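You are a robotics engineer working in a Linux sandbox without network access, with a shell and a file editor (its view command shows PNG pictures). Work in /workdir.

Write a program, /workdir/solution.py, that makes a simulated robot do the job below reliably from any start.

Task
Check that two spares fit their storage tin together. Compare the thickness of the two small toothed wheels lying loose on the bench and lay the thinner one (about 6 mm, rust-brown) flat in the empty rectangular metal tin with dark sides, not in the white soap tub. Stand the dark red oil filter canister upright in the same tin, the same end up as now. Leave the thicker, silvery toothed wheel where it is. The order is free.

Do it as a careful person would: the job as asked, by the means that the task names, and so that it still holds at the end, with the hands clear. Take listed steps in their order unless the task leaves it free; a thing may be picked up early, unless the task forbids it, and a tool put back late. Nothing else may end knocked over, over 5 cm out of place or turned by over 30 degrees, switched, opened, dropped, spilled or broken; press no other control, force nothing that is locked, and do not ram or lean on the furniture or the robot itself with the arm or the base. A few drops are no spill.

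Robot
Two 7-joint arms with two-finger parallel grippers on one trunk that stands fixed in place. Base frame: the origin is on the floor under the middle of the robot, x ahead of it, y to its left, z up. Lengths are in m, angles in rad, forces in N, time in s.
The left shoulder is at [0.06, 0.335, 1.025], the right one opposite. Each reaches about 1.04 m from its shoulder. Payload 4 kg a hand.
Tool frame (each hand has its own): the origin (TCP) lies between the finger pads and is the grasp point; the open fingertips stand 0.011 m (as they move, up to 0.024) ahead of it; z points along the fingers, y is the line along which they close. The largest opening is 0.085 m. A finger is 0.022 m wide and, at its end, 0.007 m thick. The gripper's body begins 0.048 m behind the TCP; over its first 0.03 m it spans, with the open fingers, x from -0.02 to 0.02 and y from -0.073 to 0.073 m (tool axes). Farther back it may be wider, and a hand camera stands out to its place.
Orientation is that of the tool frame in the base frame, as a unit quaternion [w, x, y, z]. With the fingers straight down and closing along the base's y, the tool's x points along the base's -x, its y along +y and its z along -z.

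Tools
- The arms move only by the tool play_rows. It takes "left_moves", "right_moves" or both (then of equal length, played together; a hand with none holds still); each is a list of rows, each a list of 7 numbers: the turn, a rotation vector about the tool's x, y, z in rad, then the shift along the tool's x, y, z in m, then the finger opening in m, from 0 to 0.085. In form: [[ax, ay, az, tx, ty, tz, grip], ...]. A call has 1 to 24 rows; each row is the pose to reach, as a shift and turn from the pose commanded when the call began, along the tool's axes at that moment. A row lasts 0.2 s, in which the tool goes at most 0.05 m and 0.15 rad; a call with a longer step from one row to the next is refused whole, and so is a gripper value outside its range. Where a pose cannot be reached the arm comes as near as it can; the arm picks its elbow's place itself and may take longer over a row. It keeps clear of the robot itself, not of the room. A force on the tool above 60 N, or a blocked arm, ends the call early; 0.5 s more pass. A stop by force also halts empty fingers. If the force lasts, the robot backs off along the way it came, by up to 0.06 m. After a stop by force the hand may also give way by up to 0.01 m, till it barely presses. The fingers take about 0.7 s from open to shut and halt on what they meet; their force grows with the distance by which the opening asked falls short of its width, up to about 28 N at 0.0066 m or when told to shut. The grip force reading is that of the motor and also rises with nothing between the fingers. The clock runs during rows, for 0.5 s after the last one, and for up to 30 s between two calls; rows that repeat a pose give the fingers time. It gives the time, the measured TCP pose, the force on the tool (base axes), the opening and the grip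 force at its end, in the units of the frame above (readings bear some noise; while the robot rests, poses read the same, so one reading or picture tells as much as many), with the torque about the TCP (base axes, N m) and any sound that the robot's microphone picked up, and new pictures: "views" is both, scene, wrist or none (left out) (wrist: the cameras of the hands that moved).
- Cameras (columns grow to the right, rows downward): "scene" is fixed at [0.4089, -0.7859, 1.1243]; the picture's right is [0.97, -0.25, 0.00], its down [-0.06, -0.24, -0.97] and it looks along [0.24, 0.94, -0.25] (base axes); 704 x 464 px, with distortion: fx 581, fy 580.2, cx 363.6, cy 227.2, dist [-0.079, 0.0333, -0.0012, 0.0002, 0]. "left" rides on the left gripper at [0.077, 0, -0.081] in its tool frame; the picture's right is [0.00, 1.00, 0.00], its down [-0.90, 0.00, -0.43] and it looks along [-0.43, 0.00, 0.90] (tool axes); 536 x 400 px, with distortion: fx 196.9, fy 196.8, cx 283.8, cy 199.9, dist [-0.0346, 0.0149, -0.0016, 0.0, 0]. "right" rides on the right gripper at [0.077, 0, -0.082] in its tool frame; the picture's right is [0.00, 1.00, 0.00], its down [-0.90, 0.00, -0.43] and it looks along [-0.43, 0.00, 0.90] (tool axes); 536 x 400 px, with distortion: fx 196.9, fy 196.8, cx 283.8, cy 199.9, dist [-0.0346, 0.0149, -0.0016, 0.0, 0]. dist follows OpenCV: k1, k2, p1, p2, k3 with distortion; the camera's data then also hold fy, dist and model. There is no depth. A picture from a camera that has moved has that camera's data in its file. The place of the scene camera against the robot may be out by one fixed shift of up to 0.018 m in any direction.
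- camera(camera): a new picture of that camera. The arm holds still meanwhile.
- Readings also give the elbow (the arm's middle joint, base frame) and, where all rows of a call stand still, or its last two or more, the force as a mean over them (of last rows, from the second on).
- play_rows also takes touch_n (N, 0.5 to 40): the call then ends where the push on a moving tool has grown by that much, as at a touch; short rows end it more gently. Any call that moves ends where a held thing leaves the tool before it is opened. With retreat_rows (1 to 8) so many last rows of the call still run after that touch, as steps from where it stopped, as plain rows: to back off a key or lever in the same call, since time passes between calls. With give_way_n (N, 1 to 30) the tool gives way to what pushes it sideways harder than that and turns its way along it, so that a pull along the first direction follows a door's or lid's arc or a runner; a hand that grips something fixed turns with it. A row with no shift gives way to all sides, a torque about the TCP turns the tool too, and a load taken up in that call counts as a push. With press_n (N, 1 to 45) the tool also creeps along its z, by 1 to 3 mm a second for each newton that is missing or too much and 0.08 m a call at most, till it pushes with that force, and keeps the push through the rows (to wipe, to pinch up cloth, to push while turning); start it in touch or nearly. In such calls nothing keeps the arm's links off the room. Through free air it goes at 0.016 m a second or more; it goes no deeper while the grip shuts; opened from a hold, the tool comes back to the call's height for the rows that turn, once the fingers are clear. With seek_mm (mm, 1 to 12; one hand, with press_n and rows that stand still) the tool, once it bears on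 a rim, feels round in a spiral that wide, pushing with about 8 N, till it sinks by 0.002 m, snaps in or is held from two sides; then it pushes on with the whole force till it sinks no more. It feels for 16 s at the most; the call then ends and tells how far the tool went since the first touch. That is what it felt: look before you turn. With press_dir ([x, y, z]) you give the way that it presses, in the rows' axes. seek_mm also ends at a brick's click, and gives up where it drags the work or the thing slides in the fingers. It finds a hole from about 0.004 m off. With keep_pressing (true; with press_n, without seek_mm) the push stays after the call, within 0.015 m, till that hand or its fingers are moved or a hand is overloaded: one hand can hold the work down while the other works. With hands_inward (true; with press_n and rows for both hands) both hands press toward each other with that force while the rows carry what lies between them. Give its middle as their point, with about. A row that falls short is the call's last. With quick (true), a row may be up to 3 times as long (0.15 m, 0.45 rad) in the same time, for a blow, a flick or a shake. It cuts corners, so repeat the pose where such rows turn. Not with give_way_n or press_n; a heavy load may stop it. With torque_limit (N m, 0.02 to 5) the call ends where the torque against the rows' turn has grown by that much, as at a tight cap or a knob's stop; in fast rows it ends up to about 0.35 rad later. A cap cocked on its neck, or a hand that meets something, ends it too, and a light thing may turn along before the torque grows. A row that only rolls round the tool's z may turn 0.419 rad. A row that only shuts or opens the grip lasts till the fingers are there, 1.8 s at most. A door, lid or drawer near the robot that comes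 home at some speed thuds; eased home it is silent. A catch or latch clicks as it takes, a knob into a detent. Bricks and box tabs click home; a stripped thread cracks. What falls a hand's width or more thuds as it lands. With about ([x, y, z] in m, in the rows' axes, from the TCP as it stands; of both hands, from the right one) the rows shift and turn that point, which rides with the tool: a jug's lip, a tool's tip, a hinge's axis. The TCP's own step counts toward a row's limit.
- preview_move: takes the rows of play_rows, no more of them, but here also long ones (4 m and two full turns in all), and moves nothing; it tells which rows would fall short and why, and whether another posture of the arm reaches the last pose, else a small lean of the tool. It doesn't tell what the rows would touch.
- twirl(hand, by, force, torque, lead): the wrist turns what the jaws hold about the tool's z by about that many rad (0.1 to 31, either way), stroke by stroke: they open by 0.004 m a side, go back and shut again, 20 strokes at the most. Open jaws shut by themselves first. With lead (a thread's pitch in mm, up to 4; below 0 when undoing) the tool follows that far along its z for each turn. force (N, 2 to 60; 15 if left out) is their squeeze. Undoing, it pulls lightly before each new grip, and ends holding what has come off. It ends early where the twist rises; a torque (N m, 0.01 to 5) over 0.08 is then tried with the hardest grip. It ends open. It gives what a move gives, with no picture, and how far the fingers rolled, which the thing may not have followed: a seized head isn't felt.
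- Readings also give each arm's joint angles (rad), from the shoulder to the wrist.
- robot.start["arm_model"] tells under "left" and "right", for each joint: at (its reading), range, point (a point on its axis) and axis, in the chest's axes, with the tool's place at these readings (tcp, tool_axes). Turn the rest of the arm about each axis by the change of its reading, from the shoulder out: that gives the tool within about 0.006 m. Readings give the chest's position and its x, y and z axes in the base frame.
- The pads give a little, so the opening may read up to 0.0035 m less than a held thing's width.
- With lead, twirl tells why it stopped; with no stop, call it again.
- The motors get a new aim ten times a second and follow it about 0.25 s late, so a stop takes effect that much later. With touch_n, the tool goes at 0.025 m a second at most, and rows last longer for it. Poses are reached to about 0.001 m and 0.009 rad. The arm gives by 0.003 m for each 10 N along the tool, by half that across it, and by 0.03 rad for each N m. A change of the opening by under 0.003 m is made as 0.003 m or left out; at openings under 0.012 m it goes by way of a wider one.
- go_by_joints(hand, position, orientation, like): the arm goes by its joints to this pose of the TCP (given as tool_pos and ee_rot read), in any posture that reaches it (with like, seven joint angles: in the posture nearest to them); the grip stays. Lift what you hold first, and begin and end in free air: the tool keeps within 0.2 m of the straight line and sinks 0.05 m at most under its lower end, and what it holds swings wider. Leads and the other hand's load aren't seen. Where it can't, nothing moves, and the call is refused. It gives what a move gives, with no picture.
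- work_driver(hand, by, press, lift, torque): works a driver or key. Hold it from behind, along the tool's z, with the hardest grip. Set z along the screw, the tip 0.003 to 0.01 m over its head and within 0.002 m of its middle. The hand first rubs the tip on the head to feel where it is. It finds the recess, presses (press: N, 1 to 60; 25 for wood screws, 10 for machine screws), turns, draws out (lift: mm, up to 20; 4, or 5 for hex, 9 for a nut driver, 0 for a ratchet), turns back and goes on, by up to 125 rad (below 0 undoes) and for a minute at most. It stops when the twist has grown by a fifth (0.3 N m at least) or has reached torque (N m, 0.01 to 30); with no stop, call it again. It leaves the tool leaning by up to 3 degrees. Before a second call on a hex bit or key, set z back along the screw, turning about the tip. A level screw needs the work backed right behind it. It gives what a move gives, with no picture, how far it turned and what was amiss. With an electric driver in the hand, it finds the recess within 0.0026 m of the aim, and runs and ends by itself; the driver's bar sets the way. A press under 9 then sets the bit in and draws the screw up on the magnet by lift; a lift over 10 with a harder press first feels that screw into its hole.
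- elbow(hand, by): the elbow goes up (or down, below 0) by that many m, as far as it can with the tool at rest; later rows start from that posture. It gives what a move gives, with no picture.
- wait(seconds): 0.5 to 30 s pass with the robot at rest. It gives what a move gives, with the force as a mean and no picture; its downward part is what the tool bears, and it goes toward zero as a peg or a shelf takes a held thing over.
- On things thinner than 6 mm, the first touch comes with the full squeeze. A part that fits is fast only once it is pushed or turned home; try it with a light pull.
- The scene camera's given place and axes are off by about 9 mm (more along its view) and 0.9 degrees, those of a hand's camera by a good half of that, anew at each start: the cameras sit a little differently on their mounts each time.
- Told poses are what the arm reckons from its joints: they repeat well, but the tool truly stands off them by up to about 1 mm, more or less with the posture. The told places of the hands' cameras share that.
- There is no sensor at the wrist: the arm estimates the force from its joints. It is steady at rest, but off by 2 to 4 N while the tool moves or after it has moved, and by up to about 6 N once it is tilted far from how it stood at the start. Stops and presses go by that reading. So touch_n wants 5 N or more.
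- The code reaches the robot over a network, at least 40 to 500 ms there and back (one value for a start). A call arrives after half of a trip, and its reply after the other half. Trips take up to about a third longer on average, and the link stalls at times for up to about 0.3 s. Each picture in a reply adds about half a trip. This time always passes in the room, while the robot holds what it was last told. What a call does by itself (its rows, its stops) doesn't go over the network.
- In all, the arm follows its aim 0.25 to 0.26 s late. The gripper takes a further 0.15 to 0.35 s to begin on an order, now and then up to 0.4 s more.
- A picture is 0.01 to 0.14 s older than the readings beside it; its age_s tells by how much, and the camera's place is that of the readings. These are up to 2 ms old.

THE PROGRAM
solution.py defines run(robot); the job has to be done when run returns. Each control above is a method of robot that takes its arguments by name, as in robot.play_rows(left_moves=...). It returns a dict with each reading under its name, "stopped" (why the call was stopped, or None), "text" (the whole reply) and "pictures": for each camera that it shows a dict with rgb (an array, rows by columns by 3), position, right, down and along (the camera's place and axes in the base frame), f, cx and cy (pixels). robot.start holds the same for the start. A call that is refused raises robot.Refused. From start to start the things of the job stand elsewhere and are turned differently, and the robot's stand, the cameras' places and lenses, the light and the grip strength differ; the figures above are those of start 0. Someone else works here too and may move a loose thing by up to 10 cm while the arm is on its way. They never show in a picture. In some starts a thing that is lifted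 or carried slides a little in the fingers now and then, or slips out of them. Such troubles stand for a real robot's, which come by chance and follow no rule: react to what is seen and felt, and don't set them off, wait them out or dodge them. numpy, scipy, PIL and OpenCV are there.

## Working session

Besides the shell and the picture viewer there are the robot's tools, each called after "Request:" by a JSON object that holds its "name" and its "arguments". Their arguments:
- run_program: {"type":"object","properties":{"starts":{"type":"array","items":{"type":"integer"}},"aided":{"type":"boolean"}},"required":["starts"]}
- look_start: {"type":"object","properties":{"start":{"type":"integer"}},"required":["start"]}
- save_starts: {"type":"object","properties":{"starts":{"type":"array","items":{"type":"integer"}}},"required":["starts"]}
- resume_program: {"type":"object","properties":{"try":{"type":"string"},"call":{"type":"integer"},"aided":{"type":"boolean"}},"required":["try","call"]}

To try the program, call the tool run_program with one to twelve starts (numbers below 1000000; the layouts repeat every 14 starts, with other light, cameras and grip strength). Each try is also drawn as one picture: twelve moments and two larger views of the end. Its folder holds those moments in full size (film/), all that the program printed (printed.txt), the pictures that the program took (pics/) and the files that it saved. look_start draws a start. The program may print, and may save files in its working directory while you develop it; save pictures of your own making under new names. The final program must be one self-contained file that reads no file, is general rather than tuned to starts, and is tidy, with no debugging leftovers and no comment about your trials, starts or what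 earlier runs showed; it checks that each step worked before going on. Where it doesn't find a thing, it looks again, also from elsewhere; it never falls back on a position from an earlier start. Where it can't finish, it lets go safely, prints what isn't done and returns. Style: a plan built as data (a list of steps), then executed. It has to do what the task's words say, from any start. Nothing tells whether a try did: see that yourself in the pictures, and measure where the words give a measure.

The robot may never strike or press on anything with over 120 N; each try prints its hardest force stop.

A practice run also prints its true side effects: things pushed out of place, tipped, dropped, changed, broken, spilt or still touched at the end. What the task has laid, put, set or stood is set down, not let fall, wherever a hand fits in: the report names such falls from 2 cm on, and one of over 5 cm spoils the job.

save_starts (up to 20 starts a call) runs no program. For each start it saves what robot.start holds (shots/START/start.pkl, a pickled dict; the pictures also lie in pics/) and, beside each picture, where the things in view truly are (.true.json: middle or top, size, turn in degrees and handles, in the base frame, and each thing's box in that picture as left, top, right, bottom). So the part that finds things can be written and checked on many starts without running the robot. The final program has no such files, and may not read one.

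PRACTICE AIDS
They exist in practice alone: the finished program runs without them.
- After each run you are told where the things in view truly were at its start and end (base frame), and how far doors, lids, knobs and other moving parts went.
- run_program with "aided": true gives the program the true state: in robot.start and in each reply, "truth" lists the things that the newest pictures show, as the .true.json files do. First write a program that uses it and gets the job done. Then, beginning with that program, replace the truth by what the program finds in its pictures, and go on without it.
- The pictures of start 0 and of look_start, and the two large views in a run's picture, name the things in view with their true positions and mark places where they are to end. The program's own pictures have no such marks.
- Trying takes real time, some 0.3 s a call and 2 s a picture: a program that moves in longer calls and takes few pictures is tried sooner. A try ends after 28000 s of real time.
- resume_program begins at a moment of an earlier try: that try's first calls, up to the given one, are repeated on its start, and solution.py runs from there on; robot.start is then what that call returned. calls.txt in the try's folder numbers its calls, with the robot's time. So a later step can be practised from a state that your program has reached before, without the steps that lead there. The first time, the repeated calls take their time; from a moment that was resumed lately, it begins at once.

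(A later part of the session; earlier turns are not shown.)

```bash
cd /workdir && cat src/10_geometry.py src/20_camera.py src/30_vision.py
```

```text
"""Lay the thin toothed wheel and stand the oil filter in the metal tin.

Lengths are in m and angles in rad, in the robot's base frame.  The hands work with their
cameras on the side away from the robot, and lean outward where the arm needs the reach.
"""
from contextlib import suppress
from dataclasses import dataclass, field, replace
from functools import lru_cache, partial
from itertools import combinations
from typing import Callable

import cv2
import numpy as np
from scipy import ndimage, optimize
from scipy.spatial.transform import Rotation

# ------------------------------------------------------------------ the robot and the things

UP = np.array([0.0, 0.0, 1.0])
SIDE = {"left": 1.0, "right": -1.0}
SHOULDER = {hand: np.array([0.06, 0.335 * side, 1.025]) for hand, side in SIDE.items()}
WRIST_TO_TCP = 0.3095
EASY_REACH, FULL_REACH = 0.705, 0.730       # from the shoulder to the wrist
WIDE_OPEN = 0.085
FINGER_HALF_WIDTH = 0.011

BENCH_HEIGHT = 0.80                         # a first guess; it is measured by sight and touch
WORK_AREA = ((0.45, 1.10), (-0.62, 0.62))   # x and y of what the hands can get at

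TIN_OUTER = np.array([0.060, 0.0425])       # half length and half width
TIN_INNER = np.array([0.057, 0.0395])
TIN_HEIGHT, TIN_FLOOR = 0.029, 0.004
CARRY_HEIGHT = TIN_HEIGHT + 0.012           # of a carried thing's foot, over the bench
TRAVEL_HEIGHT = 0.13                        # of an empty hand's TCP, over the bench


@dataclass(frozen=True)
class Kind:
    """A thing's size, and how the fingers take it."""
    name: str
    radius: float
    height: float
    grip_height: float = 0.0    # of the fingers' lowest corner, over the thing's foot
    approach: float = 0.0       # opening on the way down to it
    release: float = 0.0        # opening that lets it go inside the tin


THIN_WHEEL = Kind("thin wheel", 0.024, 0.006, 0.0005, 0.058, 0.051)
THICK_WHEEL = Kind("thick wheel", 0.028, 0.012)
FILTER = Kind("oil filter", 0.024, 0.056, 0.029, 0.066, 0.058)
TIN = Kind("tin", 0.07, TIN_HEIGHT)
KINDS = (TIN, FILTER, THICK_WHEEL, THIN_WHEEL)


@dataclass
class Thing:
    """Where a round thing is: the middle of its underside, and its axis from there up."""
    kind: Kind
    foot: np.ndarray
    axis: np.ndarray = field(default_factory=UP.copy)
    match: float = 1.0

    @property
    def middle(self):
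        return self.foot + self.axis * self.kind.height / 2

    @property
    def lean(self):
        return float(np.arccos(np.clip(self.axis[2], -1, 1)))

    @property
    def top(self):
        rise = abs(self.axis[2]) * self.kind.height / 2 + np.sin(self.lean) * self.kind.radius
        return self.middle[2] + rise

    def distance(self, xy):
        """Level distance from points to the thing's outline; negative inside it."""
        radius = self.kind.radius + np.sin(self.lean) * self.kind.height / 4
        return np.linalg.norm(xy - self.middle[:2], axis=-1) - radius


@dataclass
class Tin:
    """Where the tin is: the middle of its underside, and the direction of its long sides."""
    foot: np.ndarray
    yaw: float
    match: float = 1.0
    kind = TIN

    @property
    def middle(self):
        return self.foot + UP * TIN_HEIGHT / 2

    @property
    def axes(self):
        return np.array([heading(self.yaw)[:2], heading(self.yaw + np.pi / 2)[:2]])

    @property
    def top(self):
        return self.foot[2] + TIN_HEIGHT

    @property
    def floor(self):
        return self.foot[2] + TIN_FLOOR

    def local(self, xy):
        return (xy - self.foot[:2]) @ self.axes.T

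    def spot(self, local):
        return np.append(self.foot[:2] + local @ self.axes, self.floor)

    def inset(self, xy):
        """How far points lie inside the walls."""
        return np.min(TIN_INNER - np.abs(self.local(xy)), axis=-1)

    def distance(self, xy):
        """Level distance from points to the walls, from either side."""
        beyond = np.abs(self.local(xy)) - TIN_OUTER
        outside = np.linalg.norm(np.maximum(beyond, 0), axis=-1) + np.minimum(beyond.max(-1), 0)
        return np.maximum(outside, self.inset(xy))

    def holds(self, thing):
        return self.inset(thing.middle[:2]) > thing.kind.radius - 0.004


def heading(yaw):
    return np.array([np.cos(yaw), np.sin(yaw), 0.0])


def bearing(hand, point):
    """The direction from a shoulder to a point."""
    dx, dy = point[:2] - SHOULDER[hand][:2]
    return float(np.arctan2(dy, dx))


def unit(vector):
    return vector / np.linalg.norm(vector)


def wrapped(angle, period=2 * np.pi):
    return (angle + period / 2) % period - period / 2


def apart(first, second):
    return float(np.linalg.norm(first.middle - second.middle))


def tool_axes(yaw, tilt):
    """The tool's axes with its fingers down, leaning by tilt toward yaw and closing level."""
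    z = np.sin(tilt) * heading(yaw) - np.cos(tilt) * UP
    x = np.cos(tilt) * heading(yaw) + np.sin(tilt) * UP
    return np.column_stack([x, np.cross(z, x), z])


@dataclass(frozen=True)
class Pose:
    """A pose of the tool."""
    position: np.ndarray
    yaw: float
    tilt: float

    @property
    def axes(self):
        return tool_axes(self.yaw, self.tilt)

    @staticmethod
    def putting(tool_point, at, yaw, tilt):
        """The pose that brings a point of the tool frame to a place."""
        return Pose(at - tool_axes(yaw, tilt) @ tool_point, yaw, tilt)

    def shifted(self, by):
        return replace(self, position=self.position + by)

    def at_height(self, z):
        return self.shifted(UP * (z - self.position[2]))

    def place(self, tool_points):
        return self.position + tool_points @ self.axes.T

    def local(self, points):
        return (points - self.position) @ self.axes

    def toward(self, other, part):
        return Pose(self.position + part * (other.position - self.position),
                    self.yaw + part * (other.yaw - self.yaw),
                    self.tilt + part * (other.tilt - self.tilt))

    def stretch(self, hand):
        """How far the wrist is from the shoulder."""
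        return np.linalg.norm(self.position - WRIST_TO_TCP * self.axes[:, 2] - SHOULDER[hand])

    def within_reach(self, hand, reach=FULL_REACH - 0.01):
        """The pose, drawn level toward the shoulder as far as the arm needs."""
        wrist = self.position - WRIST_TO_TCP * self.axes[:, 2] - SHOULDER[hand]
        excess = np.linalg.norm(wrist[:2]) - np.sqrt(max(reach ** 2 - wrist[2] ** 2, 0))
        return self.shifted(-max(excess, 0) * unit(wrist * [1, 1, 0]))


def tip_length(opening):
    """How far the fingertips stand ahead of the TCP: they swing on links as they close."""
    sideways = 0.037 - (0.0854 - opening) / 2
    return np.sqrt(0.0575 ** 2 - sideways ** 2) - 0.033


def finger_corner(opening):
    """The middle between the fingers' lowest corners, in the tool frame."""
    return np.array([-FINGER_HALF_WIDTH, 0.0, tip_length(opening)])


def hand_boxes(opening):
    """The gripper as boxes in the tool frame: ranges of x, y and z."""
    gap, tip = opening / 2, tip_length(opening)
    one_side = [((-0.011, 0.011), (gap, gap + 0.007), (tip - 0.006, tip)),
                ((-0.011, 0.011), (gap, gap + 0.0135), (tip - 0.0375, tip - 0.006)),
                ((-0.0135, 0.0135), (gap, gap + 0.031), (tip - 0.046, tip - 0.0375)),
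                ((-0.02, 0.02), (max(gap - 0.008, 0), gap + 0.031), (-0.078, tip - 0.044))]
    other_side = [(x, (-y[1], -y[0]), z) for x, y, z in one_side]
    body = [((-0.02, 0.02), (-0.04, 0.04), (-0.078, -0.048)),
            ((-0.04, 0.04), (-0.04, 0.04), (-0.12, -0.095)),
            ((-0.06, -0.035), (-0.018, 0.018), (-0.12, -0.083))]
    return one_side + other_side + body


@lru_cache(maxsize=None)
def hand_points(opening):
    """Points all over the gripper and its camera, in the tool frame."""
    camera = ((0.063, 0.097), (-0.014, 0.014), (-0.108, -0.075))
    points = []
    for box in hand_boxes(opening) + [camera]:
        pitch = 0.0045 if box[2][1] > -0.005 else 0.009
        lines = [np.linspace(low, high, int(np.ceil((high - low) / pitch)) + 1) for low, high in box]
        grid = np.stack(np.meshgrid(*lines, indexing="ij"), axis=-1)
        skin = np.ones(grid.shape[:3], bool)
        skin[1:-1, 1:-1, :-1] = False
        points.append(grid[skin])
    return np.concatenate(points)


def grip_point(kind, tilt):
    """Where a standing thing's foot should be in the tool frame for the pads to hold it well."""
    ahead = min(FINGER_HALF_WIDTH, max(0.0015, kind.height / 16) / max(np.tan(tilt), 1e-6))
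    return finger_corner(2 * kind.radius) + tool_axes(0, tilt).T @ [ahead, 0, -kind.grip_height]


def clearance(points, obstacles):
    """The least gap between points and things, on a way straight down to where the points are."""
    least = 1.0
    for obstacle in obstacles:
        low = points[points[:, 2] < obstacle.top + 0.02]
        if len(low):
            level, over = obstacle.distance(low[:, :2]), low[:, 2] - obstacle.top
            gaps = np.where(over > 0, np.hypot(np.maximum(level, 0), over), level)
            least = min(least, float(gaps.min()))
    return least

# ------------------------------------------------------------------ the hand cameras

CAMERA_IN_TOOL = np.array([0.077, 0.0, -0.082])


class View:
    """One picture of a hand camera.  mount is that camera's error: a shift, then a turn."""

    def __init__(self, hand, picture, tool_position, tool_rotation, opening, mount):
        self.hand, self.opening = hand, opening
        self.tool_position, self.tool_rotation = tool_position, tool_rotation
        self.rgb = np.asarray(picture["rgb"], np.float32)
        self.told_position = np.asarray(picture["position"], float)
        told = np.column_stack([picture["right"], picture["down"], picture["along"]])
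        self.told_axes = Rotation.from_matrix(told).as_matrix()
        self.focal = np.array([picture["f"], picture.get("fy", picture["f"])])
        self.centre = np.array([picture["cx"], picture["cy"]])
        self.dist = np.asarray(picture.get("dist", np.zeros(5)), float)
        self.hidden = []
        self.set_mount(mount)

    def camera(self, mount):
        turn = Rotation.from_rotvec(mount[3:6]).as_matrix()
        return self.told_position + self.told_axes @ mount[:3], self.told_axes @ turn

    def set_mount(self, mount):
        self.position, self.axes = self.camera(mount)
        self.open_to_view = np.ones(self.rgb.shape[:2], np.uint8)
        self.open_to_view[[0, -1], :] = self.open_to_view[:, [0, -1]] = 0
        margin = 0.0015 if np.any(mount) else 0.008
        for box in hand_boxes(self.opening):
            spans = [np.linspace(low - margin, high + margin, 3) for low, high in box]
            points = np.stack(np.meshgrid(*spans), axis=-1).reshape(-1, 3)
            self.hide(self.tool_position + points @ self.tool_rotation.T)

    def hide(self, points):
        """Leave out of all searches what lies behind the hull of these points."""
        ahead = points[(points - self.position) @ self.axes[:, 2] > 0.01]
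        if len(ahead) >= 3:
            cv2.fillConvexPoly(self.open_to_view, cv2.convexHull(np.int32(self.project(ahead))), 0)

    def project(self, points):
        local = (points - self.position) @ self.axes
        flat = local[..., :2] / np.maximum(local[..., 2:], 1e-3)
        x, y = flat[..., 0], flat[..., 1]
        k1, k2, p1, p2, k3 = self.dist
        r2 = np.minimum(x * x + y * y, 4.0)
        radial = 1 + r2 * (k1 + r2 * (k2 + r2 * k3))
        xy = np.clip(x * y, -4, 4)
        bent = np.stack([x * radial + 2 * p1 * xy + p2 * (r2 + 2 * np.minimum(x * x, 4)),
                         y * radial + 2 * p2 * xy + p1 * (r2 + 2 * np.minimum(y * y, 4))], axis=-1)
        return np.clip(bent * self.focal + self.centre, -3000, 3000)

    def sample(self, image, points):
        """An image's values where a 2-D array of points shows, and which of them are in view."""
        pixels = self.project(points).astype(np.float32)
        values = cv2.remap(image, pixels, None, cv2.INTER_LINEAR, borderMode=cv2.BORDER_REPLICATE)
        return values, cv2.remap(self.open_to_view, pixels, None, cv2.INTER_NEAREST) > 0

    def sees(self, points):
        """The share of the points that are in view."""
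        return float(self.sample(self.rgb, np.reshape(points, (1, -1, 3)))[1].mean())


class Grid:
    """Points on a level plane; rows go along x and columns along y."""

    def __init__(self, area, pitch):
        self.pitch = pitch
        self.origin = np.array([area[0][0], area[1][0]])
        lines = [np.arange(low, high, pitch) for low, high in area]
        self.xy = np.stack(np.meshgrid(*lines, indexing="ij"), axis=-1)

    @staticmethod
    def around(point, reach, pitch):
        return Grid([(value - reach, value + reach) for value in point[:2]], pitch)

    def at(self, z):
        return np.dstack([self.xy, np.full(self.xy.shape[:2], z)])

    def look_up(self, image, xy):
        cells = np.moveaxis((np.asarray(xy) - self.origin) / self.pitch, -1, 0)
        return ndimage.map_coordinates(image, cells.reshape(2, -1), order=1).reshape(cells.shape[1:])


def blur(image, sigma):
    return cv2.GaussianBlur(np.asarray(image, np.float32), (0, 0), sigma)


def masked_blur(image, mask, sigma):
    return blur(image * mask, sigma) / np.maximum(blur(mask, sigma), 1e-3)


def colour_traits(rgb):
    """Lightness, warmth (brown against grey) and redness (red against brown), as log ratios."""
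    r, g, b = np.moveaxis(np.log(blur(rgb, 0.7) + 12.0), -1, 0)
    return np.dstack([(r + g + b) / 3, r - b, r + b - 2 * g])


def against_wood(view, bench):
    """A view's colour traits less those of the bench's wood, which takes out light and cast."""
    traits = colour_traits(view.rgb)
    values, seen = view.sample(traits, Grid(WORK_AREA, 0.004).at(bench))
    values = values[seen]
    if len(values) < 50:
        values = traits[view.open_to_view > 0]
    warm = values[values[:, 1] > 0.6 * np.percentile(values[:, 1], 85)]
    wood = np.median(warm if len(warm) else values, axis=0)
    traits -= wood
    traits[..., 1] /= np.clip(wood[1], 0.3, 0.9)
    return traits


def is_wood(traits):
    light, warmth, redness = np.moveaxis(traits, -1, 0)
    return (np.abs(light) < 0.6) & (np.abs(warmth) < 0.55) & (np.abs(redness) < 0.09)


def grain_matches(first, second, grid, reach):
    """Pairs of places where two top views of the bench show the same patch of wood."""
    (grain_a, wood_a), (grain_b, wood_b) = first, second
    half = 22
    edge = half + reach
    both = cv2.blur((wood_a & wood_b).astype(np.float32), (2 * half + 9,) * 2) > 0.97
    pairs = []
    for i in range(edge, both.shape[0] - edge, 16):
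        for j in range(edge, both.shape[1] - edge, 16):
            if not both[i, j]:
                continue
            score = cv2.matchTemplate(grain_b[i - edge:i + edge + 1, j - edge:j + edge + 1],
                                      grain_a[i - half:i + half + 1, j - half:j + half + 1],
                                      cv2.TM_CCOEFF_NORMED)
            row, column = np.unravel_index(np.argmax(score), score.shape)
            if score.max() > 0.6 and 0 < min(row, column) and max(row, column) < 2 * reach:
                shift = np.array([row, column]) - reach + peak_offset(score, row, column)
                pairs.append((grid.xy[i, j], grid.xy[i, j] + shift * grid.pitch))
    return np.reshape(pairs, (-1, 2, 2))


def peak_offset(score, row, column):
    """Where between the cells a peak truly lies."""
    lines = (score[row - 1:row + 2, column], score[row, column - 1:column + 2])
    return np.array([(a - c) / min(2 * (a - 2 * b + c), -1e-9) for a, b, c in lines])


def calibrate(views, bench):
    """Find each hand camera's mounting error, and the bench's height, from overlapping views.

    Gives the mounts, the height, and per hand the number of patches that agree to a millimetre.
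    """
    hands = sorted({view.hand for view in views})
    grid = Grid(WORK_AREA, 0.00125)
    values = np.append(np.zeros(6 * len(hands)), bench)
    expected = values.copy()
    leeway = np.append(np.tile([0.005] * 3 + [0.01] * 3, len(hands)), 0.002)

    def mount_of(view, values):
        start = 6 * hands.index(view.hand)
        return values[start:start + 6]

    def landing(view, rays, values):
        position, axes = view.camera(mount_of(view, values))
        rays = rays @ axes.T
        return position[:2] + rays[:, :2] * (values[-1] - position[2]) / rays[:, 2:]

    def misses(values):
        return [landing(a, rays_a, values) - landing(b, rays_b, values) for a, rays_a, b, rays_b in links]

    def residuals(values):
        return np.concatenate([*map(np.ravel, misses(values)), (values - expected) / leeway * 0.001])

    links = []
    for reach in (20, 6, 4):
        tops, links = [], []
        for view in views:
            traits, seen = view.sample(against_wood(view, values[-1]), grid.at(values[-1]))
            wood = cv2.erode(np.uint8(seen & is_wood(blur(traits, 1.5))), np.ones((7, 7))) > 0
            grain = (masked_blur(traits[..., 0], wood, 1.0) - masked_blur(traits[..., 0], wood, 7.0))
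            tops.append((np.float32(grain * wood), wood))
        for (a, top_a), (b, top_b) in combinations(zip(views, tops), 2):
            pairs = grain_matches(top_a, top_b, grid, reach)
            if len(pairs):
                points = np.dstack([pairs, np.full(pairs.shape[:2], values[-1])])
                links.append((a, (points[:, 0] - a.position) @ a.axes, b, (points[:, 1] - b.position) @ b.axes))
        if not links:
            break
        values = optimize.least_squares(residuals, values, loss="soft_l1", f_scale=0.002, x_scale=leeway).x
        values = optimize.least_squares(residuals, values, loss="cauchy", f_scale=0.0007, x_scale=leeway).x
        for view in views:
            view.set_mount(mount_of(view, values))
    support = dict.fromkeys(hands, 0)
    for (a, _, b, _), miss in zip(links, misses(values)):
        if a.hand == b.hand:
            support[a.hand] += int((np.linalg.norm(miss, axis=1) < 0.001).sum())
    return {hand: values[6 * k:6 * k + 6] for k, hand in enumerate(hands)}, float(values[-1]), support

# ------------------------------------------------------------------ finding things

# Each round thing shows as the hull of some rings (height, radius), less a spot of another
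# colour: a wheel's bore, the filter's steel cap.  A wheel's ring runs through its teeth.
RINGS = {THIN_WHEEL: (((0.001, 0.0215), (0.006, 0.0215)), ((0.004, 0.0075),)),
         THICK_WHEEL: (((0.003, 0.0245), (0.012, 0.0245)), ((0.009, 0.006),)),
         FILTER: (((0.0, 0.021), (0.004, 0.024), (0.046, 0.024), (0.051, 0.02)),
                  ((0.052, 0.009), (0.056, 0.009)))}
CIRCLE, FINE_CIRCLE = (np.array([heading(2 * np.pi * k / count)[:2] for k in range(count)])
                       for count in (40, 96))

# How far a fit may go from its guess: ahead, sideways, up, and leaning about the first two.
STANDING = (0.02, 0.02, 0, 0, 0)
ANYHOW = (0.02, 0.02, 0.02, 0.6, 0.6)
IN_HAND = {THIN_WHEEL: (0.002, 0, 0, 0, 0), FILTER: (0.002, 0, 0.004, 0, 0)}


def ramp(values, low, high):
    return np.clip((values - low) / (high - low), 0, 1)


def read_colours(view, bench):
    """Give a view, for each kind of thing, how much each pixel has that thing's colour."""
    view.traits = against_wood(view, bench)
    light, warmth, redness = np.moveaxis(view.traits, -1, 0)
    view.grey = ramp(-warmth, 0.15, 0.55)
    view.red = cv2.dilate(np.uint8(blur(redness, 1.0) > 0.2), np.ones((5, 5))) > 0
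    view.shade = {THIN_WHEEL: ramp(redness, 0.015, 0.085) * ramp(warmth, -0.6, -0.35) * ~view.red,
                  THICK_WHEEL: view.grey * ramp(light, -0.9, -0.4),
                  FILTER: ramp(redness, 0.08, 0.26)}


def ring_points(thing, rings, circle=CIRCLE):
    across = unit(np.cross(thing.axis, np.eye(3)[np.argmin(np.abs(thing.axis))]))
    spokes = circle @ np.array([across, np.cross(thing.axis, across)])
    return np.concatenate([thing.foot + height * thing.axis + radius * spokes for height, radius in rings])


def tin_walls(tin):
    """Each wall's outward direction and its four corners."""
    corners = [tin.foot[:2] + (TIN_OUTER * signs) @ tin.axes for signs in ((1, -1), (1, 1), (-1, 1), (-1, -1))]
    for k in range(4):
        ends = corners[k], corners[(k + 1) % 4]
        yield heading(tin.yaw + k * np.pi / 2), np.array([[*xy, z] for xy in ends for z in (tin.foot[2], tin.top)])


class Patch:
    """The pixels of one view round a thing, to hold the thing's outline against."""

    def __init__(self, view, thing, tin):
        self.view = view
        usable = view.open_to_view.copy()
        if thing.kind is not FILTER:
            usable[view.red] = 0
        for outward, corners in tin_walls(tin) if tin else ():
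            if (outward @ (view.position - corners[0])) * (outward @ (thing.middle - corners[0])) < 0:
                cv2.fillConvexPoly(usable, cv2.convexHull(np.int32(view.project(corners))), 0)
        outline = view.project(ring_points(thing, RINGS[thing.kind][0]))
        self.per_metre = view.focal[0] / max((thing.middle - view.position) @ view.axes[:, 2], 0.03)
        margin = 0.011 * self.per_metre
        low, high = outline.min(0) - margin, outline.max(0) + margin
        stride = max(1, int(np.sqrt(np.prod(high - low)) / 45))
        lines = [np.arange(int(a), int(b) + 1, stride) for a, b in zip(low, high)]
        pixels = np.stack(np.meshgrid(*lines), axis=-1).reshape(-1, 2)
        beyond = (pixels @ CIRCLE.T - (outline @ CIRCLE.T).max(0)).max(1)
        inside = np.all((pixels >= 0) & (pixels < usable.shape[::-1]), axis=1)
        inside[inside] = usable[pixels[inside, 1], pixels[inside, 0]] > 0
        self.share = inside[beyond < 0].mean() if np.any(beyond < 0) else 0.0
        pixels = pixels[inside & (beyond < margin)]
        self.along = np.float32(pixels @ CIRCLE.T)
        self.seen = view.shade[thing.kind][pixels[:, 1], pixels[:, 0]]
        self.softness = max(1.5, 0.001 * self.per_metre, stride)

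    def cover(self, thing, rings, softness):
        outline = self.view.project(ring_points(thing, rings))
        beyond = (self.along - (outline @ CIRCLE.T).max(0)).max(1)
        return 0.5 - 0.5 * np.tanh(beyond / softness)

    def expected(self, thing):
        body, spot = RINGS[thing.kind]
        teeth = 0.0 if thing.kind is FILTER else 0.002 * self.per_metre
        cover = self.cover(thing, body, max(self.softness, teeth))
        facing = thing.axis @ unit(self.view.position - thing.foot - thing.axis * thing.kind.height)
        shows = ramp(facing, -0.1, 0.1) if thing.kind is FILTER else 1.0
        return cover * (1 - shows * self.cover(thing, spot, self.softness))


def fit_thing(views, guess, tin=None, leeway=STANDING, yaw=0.0):
    """Move a guess until its outline lies best on the views; None if too little of it shows."""
    leeway = np.array(leeway, float)
    free = leeway > 0
    frame = Rotation.from_rotvec(UP * yaw).as_matrix()

    def moved(values):
        step = np.zeros(5)
        step[free] = values * leeway[free]
        axis = Rotation.from_rotvec(frame[:, :2] @ step[3:]).apply(guess.axis)
        return Thing(guess.kind, guess.middle + frame @ step[:3] - axis * guess.kind.height / 2, axis)

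    def residuals(values):
        thing = moved(values)
        return np.concatenate([patch.expected(thing) - patch.seen for patch in patches] + [values])

    values = np.zeros(free.sum())
    for _ in range(3):
        before = moved(values)
        patches = [patch for patch in (Patch(view, before, tin) for view in views) if patch.share > 0.3]
        if sum(patch.share for patch in patches) < 0.45:
            return None
        values = optimize.least_squares(lambda v: residuals(v - 10), values + 10, diff_step=1e-4,
                                        xtol=1e-4, ftol=1e-4, max_nfev=25).x - 10
        thing = moved(values)
        if np.linalg.norm(thing.foot - before.foot) < 0.002 and thing.axis @ before.axis > 0.995:
            break
    pairs = [(patch.expected(thing), patch.seen) for patch in patches]
    thing.match = float(sum(np.minimum(*pair).sum() for pair in pairs)
                        / max(sum(np.maximum(*pair).sum() for pair in pairs), 1e-6))
    return thing


def toothedness(views, wheel):
    """The share of the colour's swing round a wheel's edge that is regular, as teeth make it."""
    rings = [(0.8 * wheel.kind.height, part * wheel.kind.radius) for part in (0.85, 0.9, 0.95, 1.0)]
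    edge = ring_points(wheel, rings, FINE_CIRCLE).reshape(len(rings), -1, 3)
    shares = [0.0]
    for view in views:
        values, seen = view.sample(view.shade[wheel.kind], edge)
        values, seen = values.mean(0), seen.all(0)
        if seen.mean() > 0.5:
            power = np.abs(np.fft.rfft((values - values[seen].mean()) * seen)) ** 2
            shares.append(np.convolve(power[9:19], np.ones(3)).max() / (power.sum() + 1.0))
    return float(max(shares))


def wheel_thickness(views, wheel, bench):
    """The height over the bench at which the views agree best on a wheel's face."""
    rings = [(0.0, part * wheel.kind.radius) for part in np.linspace(0.15, 1.0, 18)]
    face = ring_points(Thing(wheel.kind, np.append(wheel.foot[:2], bench)), rings, FINE_CIRCLE)
    images = [np.dstack([view.traits[..., 0], view.shade[wheel.kind]]) for view in views]

    def agreement(height):
        faces = np.array([view.sample(image, face[None] + UP * height)[0][0]
                          for view, image in zip(views, images)])
        faces -= faces.mean(1, keepdims=True)
        return (faces / (faces.std(1, keepdims=True) + 1e-6)).mean(0).var()

    return max(np.arange(0, 0.02, 0.0005), key=agreement)


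def mean_top_view(views, images, grid, z):
    """The mean of some images on a level plane, and how many views see each cell."""
    samples = [view.sample(image, grid.at(z)) for view, image in zip(views, images)]
    count = sum(seen.astype(np.float32) for _, seen in samples)
    return sum(values * seen for values, seen in samples) / np.maximum(count, 1), count


def highest_peaks(score, apart, number):
    peaks = np.argwhere(score == ndimage.maximum_filter(score, size=(apart,) * 2 + score.shape[2:]))
    order = np.argsort(-score[tuple(peaks.T)])[:number]
    return [tuple(peak) for peak in peaks[order]]


def blobs(views, kind, bench, grid):
    """The likeliest places for a round patch of a kind's size and colour."""
    shade, _ = mean_top_view(views, [view.shade[kind] for view in views], grid, bench + kind.height / 2)
    radius = kind.radius / grid.pitch
    offsets = np.arange(-int(1.7 * radius), int(1.7 * radius) + 1)
    distance = np.hypot(*np.meshgrid(offsets, offsets)) / radius
    disc, surround = distance < 0.9, (distance > 1.2) & (distance < 1.7)
    score = cv2.filter2D(shade, -1, np.float32(disc / disc.sum() - surround / surround.sum()))
    return [grid.xy[peak] for peak in highest_peaks(score, int(2 * radius), 4) if score[peak] > 0.15]
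```

```bash
cd /workdir && cat src/35_tin.py src/40_scene.py
```

```text
RIM = TIN_OUTER - 0.0013        # the bright line along the top of the walls
RIM_HEIGHT = 0.028


def rim_response(views, tin, wall, across):
    """How much the views look like a rim, at places along a wall and to either side of it."""
    along = np.arange(-1, 1.001, 0.002 / RIM[1 - wall % 2]) * (RIM[1 - wall % 2] - 0.008)
    outward, sideways = (heading(tin.yaw + k * np.pi / 2) for k in (wall, wall + 1))
    points = (tin.foot + UP * RIM_HEIGHT + outward * (RIM[wall % 2] + across[:, None])
              + sideways * along[:, None, None])
    total, weight = np.zeros((2,) + points.shape[:2])
    for view in views:
        distance = np.linalg.norm(view.position - points.mean((0, 1)))
        gap = outward * max(0.0026, 2 * distance / view.focal[0])
        (on, seen), (inner, seen_in), (outer, seen_out) = (
            view.sample(view.traits, points + shift) for shift in (0, -gap, gap))
        ridge = np.tanh((on - inner)[..., 0] / 0.3) + np.tanh((on - outer)[..., 0] / 0.3)
        step = np.tanh((outer - on)[..., 1] / 0.5)
        counts = (seen & seen_in & seen_out) * min(1.0, 0.2 / distance) ** 2
        total += counts * (ridge + step) / 3
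        weight += counts
    return along, total, weight


def fit_tin(views, guess):
    """Move a guess until the rim lies best on the views; None if too little of it shows."""
    tin = guess
    for reach, swing in ((0.028, 0.25), (0.004, 0.03)):
        across, turns = np.linspace(-reach, reach, 81), np.linspace(-swing, swing, 25)
        total, weight = np.zeros((2, len(turns), 2, len(across)))
        for wall in range(4):
            along, *maps = rim_response(views, tin, wall, across)
            rows = np.arange(len(along))[None, :, None]
            columns = np.arange(len(across)) - turns[:, None, None] * along[:, None] / (across[1] - across[0])
            for sums, image in zip((total, weight), maps):
                sheared = ndimage.map_coordinates(image, np.broadcast_arrays(rows, columns), order=1)
                sums[:, wall % 2] += sheared.sum(1)[:, ::1 if wall < 2 else -1]
        score = total / (weight + 0.25 * weight.max((0, 2), keepdims=True) + 1.0) * 1.25
        turn = np.argmax((score.max(2) * np.sqrt(weight.mean((0, 2)))).sum(1))
        best = score[turn].argmax(1)
        if weight[turn, [0, 1], best].min() < 3.0:
            return None
        shift = np.append(across[best] @ tin.axes, 0)
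        tin = Tin(tin.foot + shift, tin.yaw + turns[turn], float(score[turn].max(1).min()))
    return tin


def tin_guesses(views, bench, grid):
    """The likeliest places for a grey oblong of the tin's size on the wood."""
    grey, count = mean_top_view(views, [view.grey for view in views], grid, bench + TIN_HEIGHT)
    contrast = np.float32((grey - 0.5) * (count > 0))
    offsets = np.arange(-42, 43) * grid.pitch
    cells = np.stack(np.meshgrid(offsets, offsets, indexing="ij"), axis=-1)
    yaws = np.arange(0, np.pi, np.pi / 24)
    scores = []
    for yaw in yaws:
        inset = Tin(np.zeros(3), yaw).inset(cells)
        inside, outside = inset > -0.002, (inset < -0.004) & (inset > -0.016)
        scores.append(cv2.filter2D(contrast, -1, np.float32(inside / inside.sum() - outside / outside.sum())))
    score, turn = np.max(scores, axis=0), np.argmax(scores, axis=0)
    return [Tin(np.append(grid.xy[peak], bench), yaws[turn[peak]])
            for peak in highest_peaks(score, 25, 4) if score[peak] > 0.2]


# ------------------------------------------------------------------ what is known of the bench

class Area:
    """A part of the bench's plane, as an obstacle of some height."""

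    def __init__(self, grid, mask, top):
        self.grid, self.top = grid, top
        self.gaps = grid.pitch * (ndimage.distance_transform_edt(~mask) - ndimage.distance_transform_edt(mask))

    def distance(self, xy):
        return self.grid.look_up(self.gaps, xy)


def convincing(views, fit):
    if fit is None:
        return False
    if fit.kind is TIN:
        return fit.match > 0.25
    if fit.kind is not THICK_WHEEL and fit.match > 0.62:
        return True
    return fit.kind is not FILTER and fit.match > 0.35 and toothedness(views, fit) > 0.33


def best_fit(fits):
    return max(filter(None, fits), key=lambda fit: fit.match, default=None)


class Scene:
    """Where the things were last seen, and which of them have to be looked for."""

    def __init__(self):
        self.bench = BENCH_HEIGHT
        self.grid = Grid(WORK_AREA, 0.002)
        self.places = {}
        self.missing = set(KINDS)
        self.clutter = self.off_bench = None

    def __getitem__(self, kind):
        return self.places[kind]

    def others(self, *kinds):
        return [place for kind, place in self.places.items() if kind not in kinds]

    def support(self, xy):
        tin = self.places.get(TIN)
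        return tin.floor if tin and tin.inset(xy) > 0 else self.bench

    def rests(self, kind):
        """Whether a thing lies flat or stands upright, on the bench or on the tin's floor."""
        thing = self[kind]
        return thing.lean < 0.1 and abs(thing.foot[2] - self.support(thing.foot[:2])) < 0.005

    def in_tin(self, kind):
        return kind in self.places and TIN in self.places and self[TIN].holds(self[kind]) and self.rests(kind)

    def map_bench(self, views):
        """Tell bare wood from the clutter on it and from the drop beyond its edge."""
        wood, count = mean_top_view(views, [np.float32(is_wood(blur(view.traits, 1.0))) for view in views],
                                    self.grid, self.bench)
        bare = ndimage.binary_opening(wood * count > 0.5 * np.minimum(count, 2) + 0.1, iterations=3)
        labels, _ = ndimage.label(bare)
        bare = labels == 1 + np.argmax(np.bincount(labels[bare] - 1))
        outline = cv2.convexHull(cv2.findNonZero(np.uint8(bare)))
        top = cv2.fillConvexPoly(np.zeros(bare.shape, np.uint8), outline, 1)
        clutter = ndimage.binary_erosion(top, iterations=8) & ~bare & (count > 0)
        for place in self.places.values():
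            clutter &= np.linalg.norm(self.grid.xy - place.foot[:2], axis=-1) > place.kind.radius + 0.035
        self.clutter = Area(self.grid, ndimage.binary_opening(clutter, iterations=3), self.bench + 0.04)
        self.off_bench = Area(self.grid, top == 0, self.bench)

    def update(self, views, wanted, held=None):
        """Take the wanted things' places from new views, and those of others if they have moved."""
        for kind in KINDS:
            if kind in wanted:
                self.note(kind, self.locate(views, kind))
            elif kind is not held and kind in self.places and self.has_gone(views, kind):
                found = self.locate(views, kind)
                if found and 0.006 < apart(found, self[kind]) < 0.15:
                    self.note(kind, found)

    def note(self, kind, place):
        if place is None:
            self.missing.add(kind)
            return
        self.missing.discard(kind)
        if kind is TIN and TIN in self.places:
            old = self[TIN]
            place.yaw = old.yaw + wrapped(place.yaw - old.yaw, np.pi)
            for thing in filter(old.holds, self.others(TIN)):
                thing.foot[:2] = place.spot(old.local(thing.foot[:2]))[:2]
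        self.places[kind] = place

    def has_gone(self, views, kind):
        """Whether the views show a thing's place well, and the thing not on it."""
        old = self[kind]
        outline = ring_points(Thing(kind, old.foot), [(kind.height, kind.radius)])
        near = [view for view in views
                if view.sees(outline) > 0.8 and np.linalg.norm(view.position - old.middle) < 0.3]
        if not near:
            return False
        fit = self.fit(near, old)
        return not convincing(near, fit) or apart(fit, old) > 0.006

    def locate(self, views, kind):
        """Look for a thing where it was, then all over the views."""
        fit = self.fit(views, self[kind]) if kind in self.places else None
        if convincing(views, fit):
            return fit
        if kind is TIN:
            guesses = tin_guesses(views, self.bench, self.grid)
        else:
            guesses = [Thing(kind, np.append(xy, self.bench)) for xy in blobs(views, kind, self.bench, self.grid)]
        return best_fit(fit for fit in (self.fit(views, guess) for guess in guesses) if convincing(views, fit))

    def fit(self, views, guess):
        if guess.kind is TIN:
            return fit_tin(views, guess)
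        xy = guess.middle[:2]
        return fit_thing(views, Thing(guess.kind, np.append(xy, self.support(xy))), self.places.get(TIN))
```

```bash
cd /workdir && cat src/50_planner.py src/60_arms.py
```

```text
# ------------------------------------------------------------------ choosing the hand and its poses

# Places for the middle of either spare in the tin's own axes, and the slack that each leaves
# to the walls and for the other spare.
SPOTS = np.mgrid[-33:34, -15:16].reshape(2, -1).T / 1000
WALL_SLACK = np.min(TIN_INNER - np.abs(SPOTS), axis=1) - FILTER.radius
TILTS = np.radians(np.arange(0, 55, 3))
WIDEST_TURN = np.radians(100)       # of the hand's yaw from the line of the arm


def slack_beside(spot):
    """The slack that the second spare has on each spot, with the first one on this spot."""
    return np.minimum(np.linalg.norm(SPOTS - spot, axis=1) - FILTER.radius - THIN_WHEEL.radius, WALL_SLACK)


ROOM_LEFT = np.array([slack_beside(spot).max() for spot in SPOTS])


@dataclass(frozen=True)
class Choice:
    """A pose for a hand, and how awkward it is."""
    cost: float = np.inf
    hand: str = None
    pose: Pose = None


@dataclass(frozen=True)
class Transfer:
    """How to take a thing, and where to put it: on a spot of the bench, or else in the tin."""
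    cost: float = np.inf
    pick: Choice = None
    spot: np.ndarray = None


def cheapest(choices, default):
    return min(choices, key=lambda choice: choice.cost, default=default)


def shortfall(gap, wanted):
    return (np.maximum(wanted - gap, 0) / wanted) ** 2


class Planner:
    def __init__(self, scene):
        self.scene = scene
        self.failed = []        # poses that did not work out, as (hand, pose)
        self.reserve = 0.0      # of reach and of room, kept back while planning ahead

    def strain(self, hand, pose):
        """How awkward a pose is for the arm, with the lift from it."""
        stretch = max(pose.stretch(hand), pose.shifted(UP * CARRY_HEIGHT).stretch(hand))
        if stretch > FULL_REACH - 2 * self.reserve:
            return np.inf
        repeats = sum(other is hand and abs(tried.yaw - pose.yaw) < 0.2 and abs(tried.tilt - pose.tilt) < 0.12
                      and np.linalg.norm(tried.position - pose.position) < 0.03 for other, tried in self.failed)
        turn = pose.yaw - bearing(hand, pose.position)
        return (max(stretch - EASY_REACH, 0) / 0.03) ** 2 + 0.2 * turn ** 2 + 0.75 * pose.tilt ** 2 + 2 * repeats

    def judged(self, hand, pose, opening, obstacles, best, cost=0.0):
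        """The better of a choice and a new pose, which has to keep clear of the obstacles."""
        cost += self.strain(hand, pose)
        if cost < best.cost:
            points = pose.place(hand_points(opening))
            gap = clearance(points, obstacles)
            cost += 3 * shortfall(gap, 0.012) + 10 * shortfall(gap, 0.003) if gap > 0.001 else np.inf
            cost += 3 * shortfall(clearance(points, [self.scene.clutter]), 0.012)
        return Choice(cost, hand, pose) if cost < best.cost else best

    def opening(self, kind):
        """How wide the fingers go down round a thing: hardly wider than it inside the tin."""
        return kind.release + 0.003 if self.scene.in_tin(kind) else kind.approach

    def stance(self, hand, tilt, kind, foot, held, opening):
        """The best pose in which the point held of the tool frame is at a thing's foot."""
        obstacles = self.scene.others(kind)
        best = Choice()
        for turn in sorted(np.linspace(-WIDEST_TURN, WIDEST_TURN, 31), key=abs):
            best = self.judged(hand, Pose.putting(held, foot, bearing(hand, foot) + turn, tilt), opening, obstacles, best)
        return best

    def stance_in_tin(self, hand, tilt, kind, held):
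        """The best pose to set a thing down in the tin, clear of the walls and the other spare."""
        tin = self.scene[TIN]
        other = FILTER if kind is THIN_WHEEL else THIN_WHEEL
        room = slack_beside(tin.local(self.scene[other].foot[:2])) if self.scene.in_tin(other) else ROOM_LEFT
        obstacles = self.scene.others(kind, TIN)
        straight = bearing(hand, tin.foot)
        fingers = Pose.putting(held, tin.spot(np.zeros(2)), tin.yaw, tilt).place(hand_points(2 * kind.radius))
        fingers = tin.local(fingers[fingers[:, 2] < tin.top - 0.0005 + self.reserve, :2])
        best = Choice()
        for turn in np.radians(np.arange(0, 360, 3)):
            yaw = straight + wrapped(tin.yaw + turn - straight)
            if abs(yaw - straight) > WIDEST_TURN:
                continue
            slack = np.minimum(WALL_SLACK, room)
            if len(fingers):
                turned = fingers @ Tin(tin.foot, turn).axes
                beside = np.minimum(TIN_INNER - turned.max(0) - SPOTS, TIN_INNER + turned.min(0) + SPOTS)
                slack = np.minimum(slack, beside.min(1))
            merit = slack + 0.05 * room + 0.02 * WALL_SLACK
            for end in (SPOTS[:, 0] > 0, SPOTS[:, 0] < 0):
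                spot = np.argmax(np.where(end, merit, -1))
                if slack[spot] > self.reserve / 2:
                    pose = Pose.putting(held, tin.spot(SPOTS[spot]), yaw, tilt)
                    best = self.judged(hand, pose, kind.release, obstacles, best, 6 * shortfall(slack[spot], 0.005))
        return best

    def free_spot(self, kind):
        """A spot of bare bench that both hands get at easily."""
        scene, cells = self.scene, self.scene.grid.xy[::5, ::5].reshape(-1, 2)
        gaps = np.min([area.distance(cells) for area in scene.others(kind) + [scene.clutter, scene.off_bench]], axis=0)
        gaps[scene[TIN].inset(cells) > 0] = 0
        reach = np.max([np.linalg.norm(cells - shoulder[:2], axis=1) for shoulder in SHOULDER.values()], axis=0)
        return np.append(cells[np.argmin(reach + 2 * shortfall(gaps, 0.08))], scene.bench)

    def transfer(self, kind):
        """The best way to get a thing into the tin: at one go, or by way of a free spot."""
        foot, spot = self.scene[kind].foot, self.free_spot(kind)
        direct, to_spot, from_spot = [], [], []
        self.reserve = 0.002
        for hand in SIDE:
            for tilt in TILTS:
                held = grip_point(kind, tilt)
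                pick = self.stance(hand, tilt, kind, foot, held, self.opening(kind))
                on_spot = self.stance(hand, tilt, kind, spot, held, kind.approach)
                place = self.stance_in_tin(hand, tilt, kind, held)
                direct.append(Transfer(pick.cost + place.cost, pick))
                to_spot.append(Transfer(pick.cost + on_spot.cost, pick, spot))
                from_spot.append(on_spot.cost + place.cost)
        self.reserve = 0.0
        relay = cheapest(to_spot, Transfer())
        return cheapest(direct + [replace(relay, cost=relay.cost + min(from_spot) + 2)], Transfer())

    def way(self, hand, kind, held, start, goal):
        """The poses by which to carry a thing: low, over the bench and round what stands on it."""
        scene = self.scene
        tall = [thing for thing in scene.others(kind) if thing.top > scene.bench + TIN_HEIGHT + 0.005]
        low = [thing for thing in scene.others(kind, TIN) if not scene.in_tin(thing.kind)]
        aside = np.cross(UP, goal.position - start.position)
        aside /= max(np.linalg.norm(aside), 0.05)
        over = UP * (FILTER.height - TIN_HEIGHT)
        ways = [[goal], [start.shifted(over).within_reach(hand), goal.shifted(over).within_reach(hand), goal]]
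        ways += [[start.toward(goal, part).shifted(aside * offset), goal]
                 for part in (0.2, 0.5, 0.8) for offset in np.linspace(-0.18, 0.18, 12)]

        def cost(way):
            poses = [a.toward(b, part) for a, b in zip([start] + way, way) for part in np.linspace(0, 1, 16)]
            if max(pose.stretch(hand) for pose in poses) > FULL_REACH + 0.003:
                return np.inf
            feet = np.array([pose.place(held) for pose in poses])
            load = held + CIRCLE[::4] @ start.axes[:2] * kind.radius
            body = np.concatenate([hand_points(2 * kind.radius)[::5], load])
            risk = 30 * shortfall(np.array([clearance(pose.place(body), tall) for pose in poses]), 0.012)
            risk += 10 * (feet[:, 2] > feet[0, 2] + 0.01)
            for area, weight in [(scene.off_bench, 30), (scene.clutter, 10)] + [(thing, 2) for thing in low]:
                risk += weight * shortfall(area.distance(feet[:, :2]), kind.radius + 0.015)
            return np.linalg.norm(np.diff(feet, axis=0), axis=1) @ (1 + risk[1:])

        return min(ways, key=cost)


# ------------------------------------------------------------------ moving the arms

MOST_ROWS = 24
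TOUCH = 6.0     # N


class Trouble(Exception):
    """A step went otherwise than planned; a fresh look and another try may mend it."""


class Arms:
    """The robot's controls, in terms of poses."""

    def __init__(self, robot):
        self.robot = robot
        self.readings = dict(robot.start)
        self.grip = dict.fromkeys(SIDE, WIDE_OPEN)

    def frame(self, hand):
        w, x, y, z = self.readings[f"{hand}_ee_rot"]
        return np.array(self.readings[f"{hand}_tool_pos"]), Rotation.from_quat([x, y, z, w]).as_matrix()

    def pose(self, hand):
        position, axes = self.frame(hand)
        yaw = np.arctan2(axes[0, 1], -axes[1, 1])
        return Pose(position, yaw, np.arctan2(axes[:, 2] @ heading(yaw), -axes[2, 2]))

    def opening(self, hand):
        return self.readings[f"{hand}_opening"]

    def play(self, rows, **options):
        """Play rows for some hands; gives why the call was stopped, if it was."""
        moves = {f"{hand}_moves": np.array(rows[hand], float).tolist() for hand in rows}
        try:
            self.readings.update(self.robot.play_rows(**moves, **options))
        except self.robot.Refused as refusal:
            raise Trouble(f"a move was refused: {refusal}") from refusal
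        return self.readings["stopped"]

    def row(self, hand, pose):
        position, axes = self.frame(hand)
        turn = Rotation.from_matrix(axes.T @ pose.axes).as_rotvec()
        shift = (pose.within_reach(hand, FULL_REACH + 0.003).position - position) @ axes
        return [*turn, *shift, self.grip[hand]]

    def move(self, goals, step=0.04, **options):
        """Take hands straight to poses, by at most step a row; gives why that was stopped, if it was."""
        for _ in range(4):
            starts = {hand: self.pose(hand) for hand in goals}
            count = 1 + int(max(max(np.linalg.norm(goal.position - starts[hand].position) / step,
                                    np.hypot(goal.yaw - starts[hand].yaw, goal.tilt - starts[hand].tilt) / 0.12)
                                for hand, goal in goals.items()))
            parts = np.minimum(np.arange(1, count + 3) / count, 1)
            stopped = self.play({hand: [self.row(hand, starts[hand].toward(goal, part)) for part in parts[:MOST_ROWS]]
                                 for hand, goal in goals.items()}, **options)
            if stopped or count < MOST_ROWS:
                break
        return stopped

    def miss(self, hand, goal):
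        """How far a hand is from a pose, counting a turn by what it does 0.1 m from the TCP."""
        position, axes = self.frame(hand)
        turn = Rotation.from_matrix(axes.T @ goal.axes).magnitude()
        return max(np.linalg.norm(position - goal.position), 0.1 * turn)

    def set_grip(self, hand, opening):
        self.grip[hand] = opening
        self.play({hand: [[0, 0, 0, 0, 0, 0, opening]] * 2})

    def turn_cameras_outward(self):
        """Roll each hand that faces the robot half round, the way that unwinds its wrist."""
        rows = {}
        for hand, side in SIDE.items():
            roll = wrapped(self.pose(hand).yaw)
            if abs(roll) > np.pi / 2:
                way = -side * (1 if self.readings[f"{hand}_joint angles"][6] > 0 else -1)
                roll = way * (way * roll % (2 * np.pi))
            rows[hand] = [[0, 0, part * roll, 0, 0, 0, WIDE_OPEN] for part in np.linspace(0, 1, 13)[1:]]
        self.play(rows)

    def view(self, hand, mount):
        self.readings.update(self.robot.camera(camera=hand))
        return View(hand, self.readings["pictures"][hand], *self.frame(hand), self.opening(hand), mount)
```

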